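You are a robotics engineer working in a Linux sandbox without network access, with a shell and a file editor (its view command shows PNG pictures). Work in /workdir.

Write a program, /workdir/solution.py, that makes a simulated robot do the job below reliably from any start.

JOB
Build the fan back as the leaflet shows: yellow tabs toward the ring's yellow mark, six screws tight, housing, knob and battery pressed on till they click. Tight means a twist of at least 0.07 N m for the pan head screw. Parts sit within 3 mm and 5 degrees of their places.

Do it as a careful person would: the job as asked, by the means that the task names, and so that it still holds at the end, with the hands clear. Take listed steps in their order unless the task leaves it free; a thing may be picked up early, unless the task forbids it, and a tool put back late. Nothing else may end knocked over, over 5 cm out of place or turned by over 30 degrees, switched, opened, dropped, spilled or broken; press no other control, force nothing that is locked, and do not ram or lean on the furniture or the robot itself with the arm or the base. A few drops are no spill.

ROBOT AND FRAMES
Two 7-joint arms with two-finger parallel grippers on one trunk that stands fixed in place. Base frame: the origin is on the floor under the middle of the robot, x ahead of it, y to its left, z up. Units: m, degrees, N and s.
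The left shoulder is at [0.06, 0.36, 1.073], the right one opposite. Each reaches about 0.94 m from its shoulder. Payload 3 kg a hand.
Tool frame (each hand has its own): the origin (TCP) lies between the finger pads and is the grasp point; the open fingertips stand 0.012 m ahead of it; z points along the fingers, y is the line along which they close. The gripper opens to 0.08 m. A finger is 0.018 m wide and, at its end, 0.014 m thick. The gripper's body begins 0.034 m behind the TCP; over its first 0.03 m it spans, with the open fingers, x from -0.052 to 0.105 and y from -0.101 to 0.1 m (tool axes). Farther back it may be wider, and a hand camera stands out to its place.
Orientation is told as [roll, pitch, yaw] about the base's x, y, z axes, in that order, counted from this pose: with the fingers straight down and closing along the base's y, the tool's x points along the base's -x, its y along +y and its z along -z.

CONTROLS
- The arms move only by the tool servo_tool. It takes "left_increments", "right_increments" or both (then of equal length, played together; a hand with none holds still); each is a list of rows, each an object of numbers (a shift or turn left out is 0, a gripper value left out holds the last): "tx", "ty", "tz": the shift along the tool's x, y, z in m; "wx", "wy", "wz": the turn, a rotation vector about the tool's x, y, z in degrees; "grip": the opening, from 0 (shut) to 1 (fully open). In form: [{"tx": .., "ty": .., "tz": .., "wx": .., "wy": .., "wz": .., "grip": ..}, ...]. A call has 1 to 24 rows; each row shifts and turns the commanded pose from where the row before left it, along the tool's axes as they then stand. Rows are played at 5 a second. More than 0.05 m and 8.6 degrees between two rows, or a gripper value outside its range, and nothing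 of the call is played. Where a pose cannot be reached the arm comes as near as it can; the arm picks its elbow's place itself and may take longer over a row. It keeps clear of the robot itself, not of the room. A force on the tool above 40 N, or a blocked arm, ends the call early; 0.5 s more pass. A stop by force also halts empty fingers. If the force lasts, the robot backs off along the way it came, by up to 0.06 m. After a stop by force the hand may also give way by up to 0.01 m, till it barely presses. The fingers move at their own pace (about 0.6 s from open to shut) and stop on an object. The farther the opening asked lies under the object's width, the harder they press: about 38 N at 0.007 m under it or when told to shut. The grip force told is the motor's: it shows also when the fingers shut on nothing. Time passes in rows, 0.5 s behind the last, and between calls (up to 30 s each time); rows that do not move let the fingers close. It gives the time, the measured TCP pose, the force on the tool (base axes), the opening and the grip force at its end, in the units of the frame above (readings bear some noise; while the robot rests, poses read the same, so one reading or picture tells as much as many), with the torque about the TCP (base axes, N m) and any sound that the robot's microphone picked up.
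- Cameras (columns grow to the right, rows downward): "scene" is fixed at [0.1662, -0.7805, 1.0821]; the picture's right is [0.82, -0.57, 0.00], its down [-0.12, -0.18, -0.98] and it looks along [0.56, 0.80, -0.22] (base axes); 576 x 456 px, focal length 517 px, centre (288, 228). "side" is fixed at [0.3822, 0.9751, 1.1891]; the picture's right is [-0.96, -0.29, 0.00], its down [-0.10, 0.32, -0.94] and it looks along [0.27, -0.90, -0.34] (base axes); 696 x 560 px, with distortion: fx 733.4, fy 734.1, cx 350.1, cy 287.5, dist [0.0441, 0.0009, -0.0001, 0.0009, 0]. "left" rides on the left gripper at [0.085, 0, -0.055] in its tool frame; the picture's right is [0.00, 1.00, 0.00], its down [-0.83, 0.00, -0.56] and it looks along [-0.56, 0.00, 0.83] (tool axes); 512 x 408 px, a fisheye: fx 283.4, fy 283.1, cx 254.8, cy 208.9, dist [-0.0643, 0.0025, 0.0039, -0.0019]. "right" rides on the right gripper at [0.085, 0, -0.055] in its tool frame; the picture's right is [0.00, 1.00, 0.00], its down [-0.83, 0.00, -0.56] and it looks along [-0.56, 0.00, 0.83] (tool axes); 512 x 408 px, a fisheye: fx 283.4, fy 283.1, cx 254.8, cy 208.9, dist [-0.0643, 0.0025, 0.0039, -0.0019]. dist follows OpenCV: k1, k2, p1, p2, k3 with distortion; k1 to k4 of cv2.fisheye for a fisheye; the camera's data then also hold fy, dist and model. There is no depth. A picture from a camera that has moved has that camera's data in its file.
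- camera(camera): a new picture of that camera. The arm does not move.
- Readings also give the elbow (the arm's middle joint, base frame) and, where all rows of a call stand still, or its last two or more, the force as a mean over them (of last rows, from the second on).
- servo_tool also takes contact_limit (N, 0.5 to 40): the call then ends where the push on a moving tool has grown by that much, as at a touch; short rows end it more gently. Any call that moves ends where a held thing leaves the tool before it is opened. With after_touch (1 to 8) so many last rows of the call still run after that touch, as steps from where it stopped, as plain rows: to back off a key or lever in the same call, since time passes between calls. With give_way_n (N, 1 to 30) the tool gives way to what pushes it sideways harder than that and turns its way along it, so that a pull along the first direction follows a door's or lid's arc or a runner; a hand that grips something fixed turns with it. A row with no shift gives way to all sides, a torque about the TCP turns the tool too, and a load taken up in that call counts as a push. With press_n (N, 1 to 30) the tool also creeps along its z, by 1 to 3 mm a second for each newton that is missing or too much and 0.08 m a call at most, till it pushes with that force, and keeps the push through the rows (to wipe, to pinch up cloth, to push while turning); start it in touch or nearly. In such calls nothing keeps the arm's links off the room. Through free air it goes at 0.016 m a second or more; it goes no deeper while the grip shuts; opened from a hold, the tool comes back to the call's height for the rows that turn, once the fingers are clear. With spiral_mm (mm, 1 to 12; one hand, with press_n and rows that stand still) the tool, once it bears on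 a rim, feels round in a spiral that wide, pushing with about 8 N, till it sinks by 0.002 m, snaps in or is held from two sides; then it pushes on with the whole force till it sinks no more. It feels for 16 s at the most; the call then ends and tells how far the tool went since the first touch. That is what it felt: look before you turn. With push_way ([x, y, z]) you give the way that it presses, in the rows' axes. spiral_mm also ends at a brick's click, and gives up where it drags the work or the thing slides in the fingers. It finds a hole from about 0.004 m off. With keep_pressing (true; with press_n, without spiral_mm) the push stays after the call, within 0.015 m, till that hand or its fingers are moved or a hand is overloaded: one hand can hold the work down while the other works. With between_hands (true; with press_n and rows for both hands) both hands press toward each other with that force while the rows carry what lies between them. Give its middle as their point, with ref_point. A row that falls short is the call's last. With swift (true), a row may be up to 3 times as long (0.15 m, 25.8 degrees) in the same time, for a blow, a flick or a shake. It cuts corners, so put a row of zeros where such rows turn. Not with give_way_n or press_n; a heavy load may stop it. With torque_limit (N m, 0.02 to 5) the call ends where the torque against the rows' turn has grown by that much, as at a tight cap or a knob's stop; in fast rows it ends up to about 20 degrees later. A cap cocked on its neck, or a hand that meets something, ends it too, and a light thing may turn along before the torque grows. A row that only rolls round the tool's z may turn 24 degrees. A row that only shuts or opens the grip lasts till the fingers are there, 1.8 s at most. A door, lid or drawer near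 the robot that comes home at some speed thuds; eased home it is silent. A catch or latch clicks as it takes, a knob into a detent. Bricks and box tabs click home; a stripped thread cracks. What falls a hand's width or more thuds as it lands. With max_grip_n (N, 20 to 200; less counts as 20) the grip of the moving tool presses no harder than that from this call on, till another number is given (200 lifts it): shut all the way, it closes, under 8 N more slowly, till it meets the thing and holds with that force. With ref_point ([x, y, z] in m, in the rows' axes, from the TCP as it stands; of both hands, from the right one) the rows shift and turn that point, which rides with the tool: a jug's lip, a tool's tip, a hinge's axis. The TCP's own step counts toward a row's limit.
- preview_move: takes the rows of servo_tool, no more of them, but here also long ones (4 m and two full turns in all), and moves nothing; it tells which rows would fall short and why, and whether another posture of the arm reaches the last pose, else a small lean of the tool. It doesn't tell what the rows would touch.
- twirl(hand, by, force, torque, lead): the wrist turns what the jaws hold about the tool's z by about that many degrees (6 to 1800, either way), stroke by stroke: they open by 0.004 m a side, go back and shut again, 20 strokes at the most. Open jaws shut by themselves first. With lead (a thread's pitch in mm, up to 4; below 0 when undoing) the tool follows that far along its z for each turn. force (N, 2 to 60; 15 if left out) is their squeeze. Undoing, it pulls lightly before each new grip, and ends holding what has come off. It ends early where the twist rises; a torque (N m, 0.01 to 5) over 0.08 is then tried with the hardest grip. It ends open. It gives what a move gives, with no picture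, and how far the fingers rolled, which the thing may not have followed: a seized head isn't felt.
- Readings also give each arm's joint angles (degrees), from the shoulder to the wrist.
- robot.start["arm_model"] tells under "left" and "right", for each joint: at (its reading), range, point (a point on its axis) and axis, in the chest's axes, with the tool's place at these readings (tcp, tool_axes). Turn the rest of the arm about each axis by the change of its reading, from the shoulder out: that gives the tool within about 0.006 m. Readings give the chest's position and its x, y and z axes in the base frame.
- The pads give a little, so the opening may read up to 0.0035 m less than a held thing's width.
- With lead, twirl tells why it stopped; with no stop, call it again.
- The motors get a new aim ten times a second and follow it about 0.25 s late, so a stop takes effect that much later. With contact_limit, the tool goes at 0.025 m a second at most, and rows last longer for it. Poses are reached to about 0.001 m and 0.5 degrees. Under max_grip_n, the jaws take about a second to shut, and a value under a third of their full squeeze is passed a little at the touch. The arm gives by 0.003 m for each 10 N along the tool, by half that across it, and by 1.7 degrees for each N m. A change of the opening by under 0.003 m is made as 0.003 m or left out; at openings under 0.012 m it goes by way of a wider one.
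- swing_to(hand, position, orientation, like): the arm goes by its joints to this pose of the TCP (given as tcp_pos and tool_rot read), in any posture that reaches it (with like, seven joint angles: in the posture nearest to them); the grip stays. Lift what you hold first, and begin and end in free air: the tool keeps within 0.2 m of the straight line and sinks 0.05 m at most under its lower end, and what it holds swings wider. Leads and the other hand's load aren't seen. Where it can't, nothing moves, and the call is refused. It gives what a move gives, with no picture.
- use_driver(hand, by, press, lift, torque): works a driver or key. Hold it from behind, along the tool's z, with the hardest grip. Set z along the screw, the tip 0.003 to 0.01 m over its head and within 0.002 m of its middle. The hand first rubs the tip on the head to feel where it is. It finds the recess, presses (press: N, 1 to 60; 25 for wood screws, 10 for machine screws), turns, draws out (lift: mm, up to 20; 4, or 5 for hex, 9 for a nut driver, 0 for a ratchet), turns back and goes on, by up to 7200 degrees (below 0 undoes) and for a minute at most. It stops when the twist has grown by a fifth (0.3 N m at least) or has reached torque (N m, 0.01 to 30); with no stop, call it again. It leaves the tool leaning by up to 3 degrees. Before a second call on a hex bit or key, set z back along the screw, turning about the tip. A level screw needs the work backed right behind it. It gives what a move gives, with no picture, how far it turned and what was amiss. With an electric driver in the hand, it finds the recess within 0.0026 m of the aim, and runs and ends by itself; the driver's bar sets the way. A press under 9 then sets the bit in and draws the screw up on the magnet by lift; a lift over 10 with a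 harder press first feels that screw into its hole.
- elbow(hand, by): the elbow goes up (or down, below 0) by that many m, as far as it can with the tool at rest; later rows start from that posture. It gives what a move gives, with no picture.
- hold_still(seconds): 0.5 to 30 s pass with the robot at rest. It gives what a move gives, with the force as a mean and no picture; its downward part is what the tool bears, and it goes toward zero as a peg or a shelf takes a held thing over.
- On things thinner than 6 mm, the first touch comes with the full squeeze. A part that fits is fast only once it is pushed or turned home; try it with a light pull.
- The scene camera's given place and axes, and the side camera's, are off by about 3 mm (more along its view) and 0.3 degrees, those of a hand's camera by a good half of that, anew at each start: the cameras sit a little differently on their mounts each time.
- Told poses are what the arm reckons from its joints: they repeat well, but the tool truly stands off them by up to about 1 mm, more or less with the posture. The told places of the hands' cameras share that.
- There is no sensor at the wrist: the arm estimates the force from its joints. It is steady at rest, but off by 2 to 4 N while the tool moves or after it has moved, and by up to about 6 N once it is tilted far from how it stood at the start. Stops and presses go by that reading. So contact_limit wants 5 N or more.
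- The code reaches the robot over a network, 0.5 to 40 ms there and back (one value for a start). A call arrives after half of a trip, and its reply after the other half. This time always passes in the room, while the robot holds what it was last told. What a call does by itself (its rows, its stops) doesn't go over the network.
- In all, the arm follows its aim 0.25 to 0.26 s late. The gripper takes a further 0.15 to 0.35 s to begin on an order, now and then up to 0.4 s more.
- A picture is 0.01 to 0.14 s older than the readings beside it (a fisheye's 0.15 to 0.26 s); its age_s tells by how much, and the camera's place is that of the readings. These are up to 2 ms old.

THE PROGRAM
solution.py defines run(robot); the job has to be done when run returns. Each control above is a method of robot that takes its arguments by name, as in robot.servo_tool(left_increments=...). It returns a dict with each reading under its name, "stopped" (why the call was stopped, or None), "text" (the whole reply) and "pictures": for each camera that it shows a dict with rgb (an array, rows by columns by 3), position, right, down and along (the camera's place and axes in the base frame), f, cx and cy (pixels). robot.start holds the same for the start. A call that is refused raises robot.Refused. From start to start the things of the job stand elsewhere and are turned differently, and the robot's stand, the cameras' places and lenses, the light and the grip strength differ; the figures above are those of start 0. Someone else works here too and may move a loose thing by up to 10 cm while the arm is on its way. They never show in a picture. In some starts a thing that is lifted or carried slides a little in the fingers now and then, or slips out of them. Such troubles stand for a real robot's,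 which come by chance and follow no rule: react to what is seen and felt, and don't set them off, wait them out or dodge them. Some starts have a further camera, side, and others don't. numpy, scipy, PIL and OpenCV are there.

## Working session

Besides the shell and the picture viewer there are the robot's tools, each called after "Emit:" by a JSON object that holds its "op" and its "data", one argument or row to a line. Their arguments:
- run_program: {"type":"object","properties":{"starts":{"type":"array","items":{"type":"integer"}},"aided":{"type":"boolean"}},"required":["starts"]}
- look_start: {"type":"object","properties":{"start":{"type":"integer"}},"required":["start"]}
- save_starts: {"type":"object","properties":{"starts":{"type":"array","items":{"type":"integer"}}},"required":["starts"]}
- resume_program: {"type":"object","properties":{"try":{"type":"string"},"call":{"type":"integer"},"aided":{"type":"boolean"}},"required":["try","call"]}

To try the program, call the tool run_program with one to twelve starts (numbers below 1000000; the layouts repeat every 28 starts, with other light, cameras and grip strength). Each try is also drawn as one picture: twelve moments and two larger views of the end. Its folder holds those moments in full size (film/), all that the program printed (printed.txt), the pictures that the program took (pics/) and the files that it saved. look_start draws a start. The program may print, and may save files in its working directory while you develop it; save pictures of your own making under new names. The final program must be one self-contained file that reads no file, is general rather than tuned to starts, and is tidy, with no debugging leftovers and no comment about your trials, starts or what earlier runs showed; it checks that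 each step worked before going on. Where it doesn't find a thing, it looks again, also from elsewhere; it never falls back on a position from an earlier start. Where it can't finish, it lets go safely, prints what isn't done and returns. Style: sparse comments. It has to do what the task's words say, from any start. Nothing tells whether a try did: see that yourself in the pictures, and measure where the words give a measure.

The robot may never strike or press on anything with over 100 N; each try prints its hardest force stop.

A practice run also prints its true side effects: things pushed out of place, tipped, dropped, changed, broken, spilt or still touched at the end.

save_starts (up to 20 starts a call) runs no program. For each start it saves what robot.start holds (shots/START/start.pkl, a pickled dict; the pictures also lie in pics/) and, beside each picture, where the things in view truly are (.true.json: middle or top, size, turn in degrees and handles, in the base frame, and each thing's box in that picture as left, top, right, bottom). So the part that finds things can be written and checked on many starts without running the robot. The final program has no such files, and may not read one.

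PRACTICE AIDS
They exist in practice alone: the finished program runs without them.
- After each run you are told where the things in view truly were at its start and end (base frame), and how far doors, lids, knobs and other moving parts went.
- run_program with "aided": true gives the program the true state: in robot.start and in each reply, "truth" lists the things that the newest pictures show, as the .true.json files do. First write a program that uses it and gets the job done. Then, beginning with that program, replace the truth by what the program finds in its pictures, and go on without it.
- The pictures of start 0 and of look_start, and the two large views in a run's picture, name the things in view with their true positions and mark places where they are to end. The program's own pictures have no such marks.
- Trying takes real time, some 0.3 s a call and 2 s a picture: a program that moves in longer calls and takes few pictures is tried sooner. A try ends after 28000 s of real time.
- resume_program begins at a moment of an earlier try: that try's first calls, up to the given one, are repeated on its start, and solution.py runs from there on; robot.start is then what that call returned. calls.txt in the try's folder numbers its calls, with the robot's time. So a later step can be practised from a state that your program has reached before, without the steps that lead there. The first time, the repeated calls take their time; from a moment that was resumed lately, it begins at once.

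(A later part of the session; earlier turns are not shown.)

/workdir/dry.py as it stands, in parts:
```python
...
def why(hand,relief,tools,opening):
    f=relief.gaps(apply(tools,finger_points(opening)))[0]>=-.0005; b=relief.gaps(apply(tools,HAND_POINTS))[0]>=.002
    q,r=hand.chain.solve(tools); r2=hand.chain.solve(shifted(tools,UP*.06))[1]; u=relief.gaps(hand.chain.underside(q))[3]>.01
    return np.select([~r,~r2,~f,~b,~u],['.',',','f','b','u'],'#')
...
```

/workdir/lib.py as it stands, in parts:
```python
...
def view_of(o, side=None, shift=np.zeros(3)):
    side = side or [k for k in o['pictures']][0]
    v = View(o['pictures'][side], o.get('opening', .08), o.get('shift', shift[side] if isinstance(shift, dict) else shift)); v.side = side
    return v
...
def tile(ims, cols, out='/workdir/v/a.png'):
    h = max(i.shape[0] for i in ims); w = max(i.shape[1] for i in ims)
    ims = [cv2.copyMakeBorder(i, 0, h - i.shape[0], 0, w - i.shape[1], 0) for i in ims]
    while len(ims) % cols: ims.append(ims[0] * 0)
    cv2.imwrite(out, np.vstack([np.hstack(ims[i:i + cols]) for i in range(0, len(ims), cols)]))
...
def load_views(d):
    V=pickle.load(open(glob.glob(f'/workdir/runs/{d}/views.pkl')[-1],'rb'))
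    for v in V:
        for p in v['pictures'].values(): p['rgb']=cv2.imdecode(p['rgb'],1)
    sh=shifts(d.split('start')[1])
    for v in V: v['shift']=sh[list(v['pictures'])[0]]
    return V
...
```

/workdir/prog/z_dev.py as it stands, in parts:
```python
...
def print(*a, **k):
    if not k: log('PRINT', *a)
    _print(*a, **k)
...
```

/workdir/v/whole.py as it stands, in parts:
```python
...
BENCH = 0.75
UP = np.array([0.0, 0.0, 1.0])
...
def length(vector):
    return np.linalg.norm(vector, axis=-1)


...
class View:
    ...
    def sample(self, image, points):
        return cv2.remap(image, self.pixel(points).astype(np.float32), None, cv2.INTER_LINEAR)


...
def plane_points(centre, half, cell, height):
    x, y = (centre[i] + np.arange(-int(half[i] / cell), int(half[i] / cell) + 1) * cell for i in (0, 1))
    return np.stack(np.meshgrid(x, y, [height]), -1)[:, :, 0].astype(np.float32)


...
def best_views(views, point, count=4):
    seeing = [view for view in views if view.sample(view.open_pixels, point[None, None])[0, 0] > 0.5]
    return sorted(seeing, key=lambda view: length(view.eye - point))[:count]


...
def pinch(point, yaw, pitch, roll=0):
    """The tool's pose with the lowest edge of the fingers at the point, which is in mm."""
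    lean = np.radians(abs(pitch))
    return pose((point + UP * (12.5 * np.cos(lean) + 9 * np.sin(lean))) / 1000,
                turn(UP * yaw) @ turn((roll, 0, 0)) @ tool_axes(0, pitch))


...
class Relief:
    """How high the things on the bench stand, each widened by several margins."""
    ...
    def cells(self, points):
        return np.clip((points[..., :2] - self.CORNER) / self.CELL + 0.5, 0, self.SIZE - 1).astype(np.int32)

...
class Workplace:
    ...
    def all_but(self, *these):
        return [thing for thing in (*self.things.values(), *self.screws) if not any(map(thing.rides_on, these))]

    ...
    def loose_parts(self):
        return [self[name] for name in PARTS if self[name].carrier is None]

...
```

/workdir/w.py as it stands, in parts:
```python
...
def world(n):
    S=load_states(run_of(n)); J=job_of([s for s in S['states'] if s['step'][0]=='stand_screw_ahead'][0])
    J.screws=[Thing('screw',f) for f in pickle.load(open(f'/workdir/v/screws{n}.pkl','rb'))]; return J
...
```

```bash
cd /workdir && cat w.py | head -20; cat > t16.py <<'E'
from dry import *
cases=[(6,78,-347),(9,177,-130),(9,-117,-162),(12,144,-218),(16,225,-211),(19,140,-170),(20,167,-245),(22,-48,-164),(24,51,-317),(24,-42,-159),(25,145,-225),(27,131,-222)]
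ims=[]
for n,x,y in cases:
    J=world(n); P=J['jig'].place+(x/1e3,y/1e3,0); V=[view_of(o) for o in load_views(sorted(glob.glob(f'runs/02[2345]_start{n}'))[-1].split('/')[-1])]
    pts=plane_points(P,(.13,.13),.0008125,BENCH+.003)
    v=max(best_views(V,P,20),key=lambda v:(v.eye[2]-BENCH)/length(v.eye-P)+v.sample(v.open_pixels,pts).mean())
    im=np.ascontiguousarray(v.sample(v.rgb,pts).astype(np.uint8).transpose(1,0,2)[::-1,::-1,::-1])
    R=Relief(J.all_but()); i,j=np.moveaxis(R.cells(pts),-1,0); H=R.layers[0][i,j].T[::-1,::-1]
    for lv,c in ((.002,(0,0,255)),(.046,(255,0,255))): cv2.drawContours(im,cv2.findContours((H>BENCH+lv).astype(np.uint8),cv2.RETR_LIST,1)[0],-1,c,1)
    cv2.putText(im,'%d r%.2f'%(n,length(P[:2]-(.06,-.36))),(3,14),0,.5,(0,0,0),2); ims.append(im)
tile(ims,4)
E
python t16.py
```

```text
from lib import *
def run_of(n): return sorted(glob.glob(f'/workdir/runs/02[2-5]_start{n}'))[-1].split('/')[-1]
def world(n):
    S=load_states(run_of(n)); J=job_of([s for s in S['states'] if s['step'][0]=='stand_screw_ahead'][0])
    J.screws=[Thing('screw',f) for f in pickle.load(open(f'/workdir/v/screws{n}.pkl','rb'))]; return J
if __name__=='__main__':
  for n in [int(a) for a in sys.argv[1:]] or range(28):
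    try: d=run_of(n)
    except IndexError: continue
    J=world(n); T=truths(pickle.load(open(f'/workdir/runs/{d}/views.pkl','rb'))[:15]); out=[]
    for t in J.all_but():
        if t.kind in T and t.kind!='driver':
            c=apply(t.pose,(0,0,.009)); u=min(T[t.kind],key=lambda u:length(u['centre'][:2]-c[:2])); e=length(u['centre'][:2]-c[:2])*1000
            y=0 if t.kind in('screw','knob') else wrap(u['yaw']-yaw_of(t.pose),180 if t.kind=='battery' else 360)
            if e>3 or abs(y)>2 or t.kind=='screw' and (u['tilt']>150)!=(t.pose[2,2]<-.8): out.append('%s %.0fmm %.0f'%(attitude(t.kind,t.pose),e,y))
    print(n,out,[s[0] for l in open(f'/workdir/runs/{d}/log.txt') if ' screws ' in l for s in eval(l.split('screws')[1])][4:])
```

View /workdir/v/a.png

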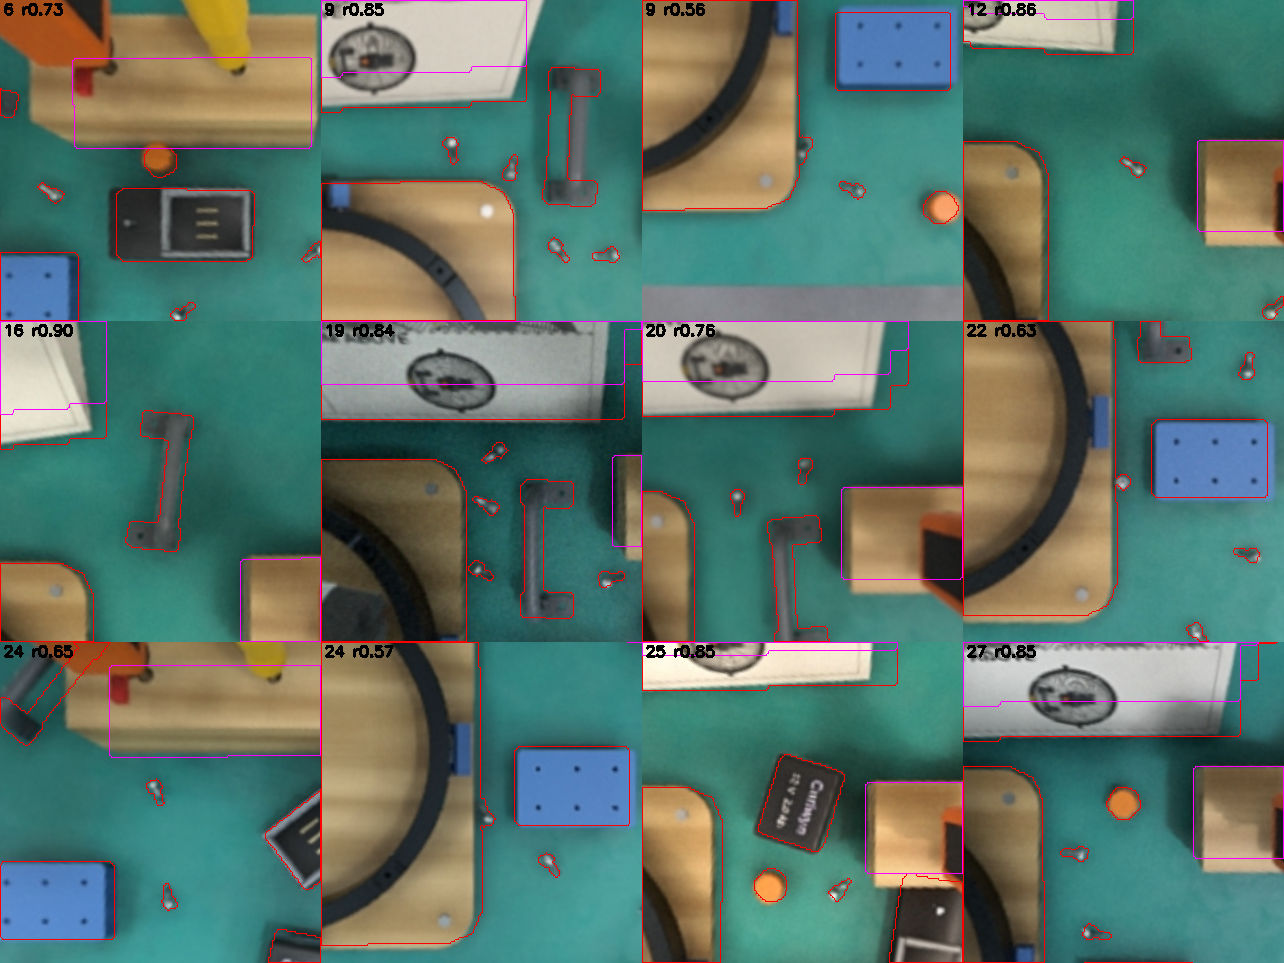

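```bash
cd /workdir && cat > t17.py <<'E'
from dry import *
cases=[(9,177,-108),(12,144,-218),(19,158,-174),(20,167,-245),(24,51,-317),(6,66,-347)]
for n,x,y in cases:
    J=world(n); P=J['jig'].place+(x/1e3,y/1e3,0); R=Relief(J.all_but(*J.loose_parts(),*J.screws)); print(n,x,y)
    for pitch in (-24,-12,0,15,30,42):
        row=[]
        for roll in (0,-15,15):
            T=np.array([pinch(P*1000+UP*abs(roll)*.3,yaw,pitch,roll) for yaw in range(0,360,15)])
            row.append(''.join(why(J.hands['right'],R,T,0 if roll else .018)))
        if set(''.join(row))!={'.'}: print('%4d'%pitch,'  '.join(row))
E
python t17.py
```

```text
9 177 -108
 -24 bbf.....................  .bbbbb..................  bb...................bbb
  15 ........................  ..........#.............  ........................
  30 ...........bbbb.........  .........bb####.........  ............bbbbbb......
  42 ..........bbbbf.........  .........bbbbbb.........  ...........bbbbbbb......
12 144 -218
 -24 bbb.....................  .bbbbb..................  bb...................bbb
  30 ...........bbbb.........  .........#bbbbb.........  ............bbbbbb......
  42 ..........bbbbb.b.......  .........#bbbb..........  ...........bbbbbbb......
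19 158 -174
 -24 bbbb...................b  .bbbbbb.................  bbb..................bbb
 -12 ........................  ....bb..................  .....................#bb
  15 ........................  .........#bbb...........  ...............b.bb.....
  30 ...........#bbbb........  .........##bbbb.........  ............bbbbbbb.....
  42 ..........bbffb.........  .........bbbbbb.........  ...........bbbbbbbb.....
20 167 -245
 -24 fffbbbbf..........bbbbff  bbbbbbbbff..........bbbb  fffbbb............bbbbbf
 -12 ffbbbbbbff.......bbbbbff  bbbbbbbbffff........bbbb  ffbbb.........bb.bbbbbbf
   0 fbbbbbbbbffffbbbbbbbbfff  bbbbbbbbbbfbfbb.......bb  fbb.......bbbbbbbbbbbbff
  15 ....bbbbbbffffb.bbbbf...  ..uubbbbbbbfffb.b.......  ........bbbbbbbbbbbbfff.
  30 ......bbbbfffff.bbbf....  ....bbbbbbbbff..bb......  ........bbbbbbbbbbbff...
  42 ......bbbbbffff.bbb.....  .....bbbbbbbff...b......  ........bbbbbbffbbbf....
24 51 -317
 -24 ##bbbbbffffbbbf..fbbbbbb  #bbbbbbbbbbbbbb.fbbbbbbb  ##bbbbbbffbbbbbb..bbbbb#
 -12 bbbbbbbffbbbbbb.ffbbbbbb  bbbbbbbbbbbbbbbbfbbbbbbb  bbbbbbbbfbbbbbbb,bbbbb#b
   0 bbbbbbbbbbbbbbbbbbbbbbbb  bbbbbbbbbbbbbbbbbbbbbbbb  bbbbbbbbbbbbbbb,bbbbbbbb
  15 bbbfffbbbbbbbbbbbbbfffbb  bbbbbbbbb##bbb..bbbbfbbb  bbbbfbbbbbbbbbbbbbbbbbbb
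  30 bbffffbbbbbbbbbbbbbffffb  bbbbbbbbb##bb,..bbbbfffb  bbfffbbbbbbbbbbbbbbbbbbb
  42 ..ffffbbbbbb.bbbbbbffff.  .bbbbbbb#b..,...bbbbff..  ...ffbbbbbbb...bbbbbbbbb
6 66 -347
 -24 bbfffffffff....f.ffffffb  b#bbffffffff......ffffbb  #bbfffff......fff.fffbb#
 -12 bbffffffffffbfff.ffffffb  bbbbfffffffbbff..fffffbb  bbbfffffffffbbff.ffffbbb
   0 bbfffffffffbbbfffffffffb  bbbfffffffbbbbf.fffffffb  bbfffffffffbbbbfffffffbb
  15 bffffffffffbbbffffffffff  bffffffffbbbbbb.ffffffff  bfffffffffbbbbbbffffffff
  30 ....fffffffbbbf,ffffff..  ...fffffbbbbbb,..fff....  ......ffffbbbbbbbffffff.
  42 .....ffffffbbbf.fffff...  .....ffbbb###b...fff....  .......ffbbbbbbbbbffff..
```

```bash
cd /workdir && wc prog/*.py && cat build.py ed.py lg lgs
```

```text
  273  1428 10631 prog/a_geom.py
   60   339  3152 prog/b_view.py
  316  2087 16549 prog/b_wsight.py
  182   910  8384 prog/c_arm.py
  181  1317 10148 prog/d_plan.py
  311  1892 16971 prog/e_work.py
  452  2169 21814 prog/f_job.py
   81   789  6375 prog/z_dev.py
 1856 10931 94024 total
"""build.py final | dev [stop=STEP] [resume=RUNDIR:CALL]"""
import sys, glob, re, pickle, base64, zlib
src=''.join(open(f).read() for f in sorted(glob.glob('/workdir/prog/[a-y]_*.py')))
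o=dict(a.split('=') for a in sys.argv[2:])
if sys.argv[1]=='final':
    src=''.join(l for l in src.splitlines(True) if not l.lstrip().startswith('note('))
else:
    res=None
    if 'resume' in o:
        d,c=o['resume'].split(':'); s=[s for s in pickle.load(open(glob.glob(f'/workdir/runs/{d}/states.pkl')[0],'rb'))['states'] if s['calls']==int(c)][0]
        res=base64.b64encode(zlib.compress(pickle.dumps(s))).decode()
    src+=f'\nSTOP={o.get("stop")!r}\nRESUME={res!r}\n'+open('/workdir/prog/z_dev.py').read()
if 'exp' in o: src+=open('/workdir/exp/'+o['exp']+'.py').read()
compile(src,'s','exec'); open('/workdir/solution.py','w').write(src); print(len(src.splitlines()),'lines')
import glob
def rep(old,new,count=1):
    hits=[f for f in glob.glob('/workdir/prog/*.py') if old in open(f).read()]
    assert len(hits)==1,(hits,old[:80]); s=open(hits[0]).read(); assert count==0 or s.count(old)==count,(s.count(old),old[:80])
    open(hits[0],'w').write(s.replace(old,new))
def fn(head,new):
    """replace the def/class that starts with `head` (incl. indent)"""
    hits=[f for f in glob.glob('/workdir/prog/[a-y]*.py') if '\n'+head in open(f).read()]
    assert len(hits)==1,(hits,head); L=open(hits[0]).read().split('\n')
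    i=[k for k,l in enumerate(L) if l.startswith(head)]; assert len(i)==1,head; i=i[0]; ind=len(head)-len(head.lstrip()); j=i+1
    while j<len(L) and (not L[j].strip() or len(L[j])-len(L[j].lstrip())>ind): j+=1
    e=j
    while not L[e-1].strip(): e-=1
    L[i:(e if new else j)]=new.strip('\n').split('\n') if new else []
    open(hits[0],'w').write('\n'.join(L).rstrip('\n')+'\n')
#!/bin/bash
# lg RUN [fromcall [tocall]]
awk -v a=${2:-0} -v b=${3:-99999} '$1>=a && $1<=b' /workdir/runs/$1/log.txt | grep -v "  find \|  spots\|  screws \|it sank and bears" | sed -E "s/\(the readings are from after the stop\)//; s/; the commanded pose is now the measured one//; s/yaw -?0.0 //; s/tilt 0 ?//; s/\['tiperr//; s/'\]//; s/^([0-9]+) [0-9]+ +/\1 /; s/\.0?([], ])/\1/g; s/, / /g; s/ +/ /g; s/-0([] ])/0\1/g; s/\[ /[/g; s/([[ -])0\./\1./g" | cut -c1-170
#!/bin/bash
# one line per step
./lg "$@" | awk '{n=$1; $1=""; if ($2=="STEP") printf "\n%s%s", n, $0; else printf " |%s", $0}' | sed 's/ STEP//; s/  */ /g' | cut -c1-${W:-1100}; echo
```

```bash
cd /workdir && cat prog/a_geom.py
```

```text
"""Builds the fan back: guard, four screws, handle, two screws, housing, knob and battery."""
from collections import namedtuple
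from contextlib import suppress
from functools import cached_property, lru_cache
from itertools import pairwise, product

import cv2
import numpy as np
from scipy import ndimage
from scipy.optimize import minimize
from scipy.spatial import ConvexHull
from scipy.spatial.transform import Rotation

BENCH = 0.75
UP = np.array([0.0, 0.0, 1.0])
FINGERS_DOWN = np.diag([-1.0, 1.0, -1.0])


class Setback(Exception):
    """A step went wrong and may be tried again."""


class NoGrasp(Setback):
    """A thing cannot be taken where it is thought to lie."""


class GiveUp(Exception):
    """The job cannot be finished."""


# Poses are 4 x 4 matrices, lengths metres, angles degrees.

def pose(place=(0, 0, 0), axes=np.eye(3)):
    result = np.eye(4)
    result[:3, :3], result[:3, 3] = axes, place
    return result


def turn(vector):
    return Rotation.from_rotvec(vector, degrees=True).as_matrix()


def flat(place, yaw=0.0):
    return pose(place, turn(UP * yaw))


def tool_axes(yaw, pitch=0.0, roll=0.0):
    return Rotation.from_euler('xyz', [roll, pitch, yaw], degrees=True).as_matrix() @ FINGERS_DOWN


def tool_angles(tool):
    return Rotation.from_matrix(tool[..., :3, :3] @ FINGERS_DOWN).as_euler('xyz', degrees=True)


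def inverse(frame):
    return np.linalg.inv(frame)


def apply(frame, points):
    points = np.asarray(points, float)
    offset = frame[..., :3, 3] if points.ndim == 1 else frame[..., None, :3, 3]
    return points @ np.swapaxes(frame[..., :3, :3], -1, -2) + offset


def shifted(frame, by):
    result = np.array(frame)
    result[..., :3, 3] += by
    return result


def at_height(frame, height):
    result = np.array(frame)
    result[..., 2, 3] = height
    return result


def swivelled(frame, point, vector):
    return pose(point, turn(vector)) @ pose(-np.asarray(point)) @ frame


def yaw_of(frame):
    return np.degrees(np.arctan2(frame[..., 1, 0], frame[..., 0, 0]))


def levelled(frame, height):
    return flat([*frame[:2, 3], height], yaw_of(frame))


def angle_between(a, b):
    trace = np.sum(a[..., :3, :3] * b[..., :3, :3], (-1, -2))
    return np.degrees(np.arccos(np.clip((trace - 1) / 2, -1, 1)))


def length(vector):
    return np.linalg.norm(vector, axis=-1)


def apart(a, b):
    return length(a[..., :3, 3] - b[..., :3, 3])


def wrap(angle, period=360.0):
    return (angle + period / 2) % period - period / 2


# Weights on log(r, g, b) that rise from a solid's surroundings to the solid.
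ANY = (0.0, 0.0, 0.0)
DARK = (-0.33, -0.34, -0.33)
LIGHT = (0.33, 0.34, 0.33)
WARM = (1.4, -0.7, -0.7)
YELLOW = (0.9, 0.5, -1.0)
BLUE = (-0.3, -1.3, 1.8)
STEEL = (-0.3, 0.0, 1.2)


class Solid:
    """A convex piece. Its outline is looked for in pictures if it has a tone."""

    def __init__(self, points, tone=None, opaque=True):
        self.points, self.tone, self.opaque = np.array(points, float), tone, opaque
        hull = ConvexHull(self.points)
        self.planes = np.unique(hull.equations.round(6), axis=0)
        edges = [(np.delete(hull.simplices[i], k), (i, j))
                 for i, row in enumerate(hull.neighbors) for k, j in enumerate(row)
                 if i < j and hull.equations[i, :3] @ hull.equations[j, :3] < 0.9999]
        self.ends = self.points[[ends for ends, _ in edges]]
        self.sides = hull.equations[[list(sides) for _, sides in edges]]

    def moved(self, frame):
        return Solid(apply(frame, self.points), self.tone, self.opaque)

    def distance(self, points):
        return (points @ self.planes[:, :3].T + self.planes[:, 3]).max(-1)

    def outline(self, eye):
        facing = self.sides @ np.append(eye, 1) > 0
        return self.ends[facing[:, 0] != facing[:, 1]]

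    def hides(self, points, eye, margin):
        start = points @ self.planes[:, :3].T + self.planes[:, 3] - margin
        slope = (eye - points) @ self.planes[:, :3].T + 1e-12
        crossing = -start / slope
        return np.where(slope < 0, crossing, 0).max(1) < np.where(slope > 0, crossing, 1).min(1)


# The builders below take millimetres.

def box(x, y, z, tone=None, corner=0.0):
    outline = [(x[i] - np.sign(i - .5) * corner * (1 - np.cos(a)), y[j] - np.sign(j - .5) * corner * (1 - np.sin(a)))
               for i in (0, 1) for j in (0, 1) for a in np.radians([0, 45, 90])]
    return Solid(np.array([(*point, level) for point in outline for level in z]) / 1000, tone)


def lathe(profile, tone=None, at=(0, 0), facets=20, opaque=True):
    angles = np.arange(facets) * 2 * np.pi / facets
    points = [(at[0] + r * np.cos(a), at[1] + r * np.sin(a), z) for z, r in profile for a in angles]
    return Solid(np.array(points) / 1000, tone, opaque)


def bore(x, y, z, radius, tone=DARK):
    return lathe([(z + .25, radius), (z + .3, radius)], tone, (x, y), 12)


def rod(a, b, radius, tone=None):
    ball = np.array([v / length(v) for v in np.array(list(product((-1, 0, 1), repeat=3))) if v.any()]) * radius
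    return Solid(np.vstack([ball + a, ball + b]) / 1000, tone)


def arc(radii, angles, z, tone=None):
    points = [(r * np.cos(a), r * np.sin(a), level) for r in radii for a in np.radians(angles) for level in z]
    return Solid(np.array(points) / 1000, tone)


def round_about(solids, yaws):
    return [solid.moved(flat((0, 0, 0), yaw)) for yaw in yaws for solid in solids]


def handle_half(side):
    y = 45 * side
    return [box((-19.5, 19.5), (y - 9, y + 9), (0, 2.3), ANY, 2), box((-19, -3), (y - 8, y + 8), (2, 10), ANY),
            bore(10, y, 2.3, 2.6, ANY), rod((-11, y, 8), (-11, y, 22), 6.2, ANY),
            rod((-11, y, 22), (-11, 41 * side, 33.5), 6.2, ANY),
            rod((-11, 41 * side, 33.5), (-11, 34 * side, 39), 6.2, ANY)]


# Each thing's frame has its origin under its middle. In the fan's parts, -x points to the yellow mark.
BLOCK_HOLES = [(x, y, 20) for x in (-15, 15) for y in (-30, 0, 30)]
SHAPES = {
    'block': [box((-30, 30), (-45, 45), (0, 20), BLUE, 2), *(bore(*hole, 2.15) for hole in BLOCK_HOLES)],
    'stand': [box((-35, 35), (-95, 95), (0, 70), WARM), bore(0, 42, 70, 4.5), lathe([(70, 3), (100, 3)], at=(0, -42)),
              lathe([(100, 11), (165, 15), (188, 14), (196, 8)], YELLOW, (0, -42))],
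    'driver': [Solid(np.vstack([box((-21, 21), (-21, 21), (116, 215), corner=5).points,
                                box((-17, 17), (-17, 17), (114, 220), corner=4).points]), WARM),
               lathe([(86, 9), (114, 19)]), box((-30.8, 20), (-4, 4), (98, 106), WARM), lathe([(0, .6), (5, 2.7), (86, 2.7)], ANY)],
    'jig': [box((-156, 156), (-156, 156), (0, 12), corner=25),
            *round_about([box((139, 155), (-24, 24), (12, 29)), lathe([(12, 9), (16, 9)], at=(135, 135))],
                         (0, 90, 180, 270))],
    'ring': [*(arc((122, 138), (a, a + 7.5), (0, 27), DARK) for a in np.arange(0, 360, 7.5)),
             arc((123.5, 136.5), (172, 188), (27.3, 27.5), YELLOW),
             *round_about([box((122, 138), y, (27, 31)) for y in ((-12, -9), (9, 12))], (45, 135, 225, 315))],
    'guard': [lathe([(0, 120.5), (20, 120.5), (40, 115), (52, 100), (58, 60)], facets=48, opaque=False),
              lathe([(57, 36), (58.5, 36)], ANY, facets=32), box((-22, 22), (-18, 18), (58.9, 73.3), ANY),
              *(box((-103.3, -56.7), (y - 12.7, y + 12.7), (55, 74), YELLOW) for y in (-45, 45)),
              *round_about([box((119.7, 138), (-7.8, 7.8), (5, 6.5), STEEL), bore(130, 0, 6.5, 2.65)],
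                           (45, 135, 225, 315))],
    'handle': [*handle_half(1), *handle_half(-1), rod((-11, -34, 39), (-11, 34, 39), 6.2, ANY)],
    'housing': [box((-53.5, 53.5), (-27.5, 27.5), (0, 24), ANY, 4),
                lathe([(24.4, 3), (31, 3), (33, 1.5)], LIGHT, (-36, 0), 12),
                *(box(x, (-25, 25), (24.4, 33), ANY) for x in ((-11, -6.5), (48.5, 53))),
                *(box((-11, 53), y, (24.4, 33), ANY) for y in ((-25, -20.5), (20.5, 25))),
                *(box((13, 29), (y - 1.3, y + 1.3), (24.4, 24.6), LIGHT) for y in (-10, 0, 10))],
    'knob': [lathe([(0, 11.6), (17, 11.6)], WARM)],
    'battery': [box((-27, 27), (-20, 20), (0, 8), ANY), box((-32.5, 32.5), (-25.5, 25.5), (8, 18), ANY, 4),
                box((-31, 31), (-24, 24), (18, 43.5), ANY, 4)],
    'screw': [lathe([(0, 1.9), (12, 1.9)], ANY, facets=12), lathe([(12, 4.1), (16, 4.1), (18, 2.7)], ANY, facets=12)],
}
DRIVER_SEAT = pose((0, 0.042, 0.006))
SHAPES['full stand'] = SHAPES['stand'] + [solid.moved(DRIVER_SEAT) for solid in SHAPES['driver']]


@lru_cache
def finger_solids(opening):
    half = opening * 500
    return round_about([box((-9, 9), (half, half + 13.5), (-8, 12)),
                        box((-10.5, 10.5), (half + 2, half + 25), (-34, -8))], (0, 180))


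HAND_SOLIDS = [
    Solid([(x * s, y * t, z) for x, y, z in [(.02, .102, -.034), (.031, .104, -.075), (.031, .1, -.102)]
           for s in (-1, 1) for t in (-1, 1)]),
    box((-53, -20), (-17, 17), (-80, -41)), box((76, 113), (-16, 16), (-82, -46)),
    rod((30, 0, -105), (95, 0, -64), 9), lathe([(-100, 46), (-295, 46)], facets=12),
    box((-46, 46), (-100, 100), (-145, -105), corner=40),
]


def surface_points(solids, spacing):
    points = []
    for solid in solids:
        for a, b, c in solid.points[ConvexHull(solid.points).simplices]:
            n = int(2 * max(length(a - b), length(b - c), length(c - a)) / spacing) + 1
            i, j = np.triu_indices(n + 1)
            points.append(a + np.outer(i, b - a) / n + np.outer(n - j, c - a) / n)
    points = np.vstack([solid.points for solid in solids] + points)
    return points[np.unique(np.round(points / spacing), axis=0, return_index=True)[1]]


def radius_of(solids):
    return max(length(solid.points[:, :2]).max() for solid in solids)


class Thing:
    """Something on the bench. With a carrier (a hand or another thing), `local` is its pose in that."""

    def __init__(self, kind, local, solids=None):
        self.kind, self.local, self.carrier = kind, local, None
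        self.solids = SHAPES[kind] if solids is None else solids

    @property
    def pose(self):
        return self.local if self.carrier is None else self.carrier.pose @ self.local

    @property
    def place(self):
        return self.pose[:3, 3]

    def put(self, frame, carrier=None):
        self.local, self.carrier = frame if carrier is None else inverse(carrier.pose) @ frame, carrier

    def rides_on(self, other):
        if isinstance(self.carrier, Thing) and self.carrier.rides_on(other):
            return True
        return other is not None and other in (self, self.carrier)
```

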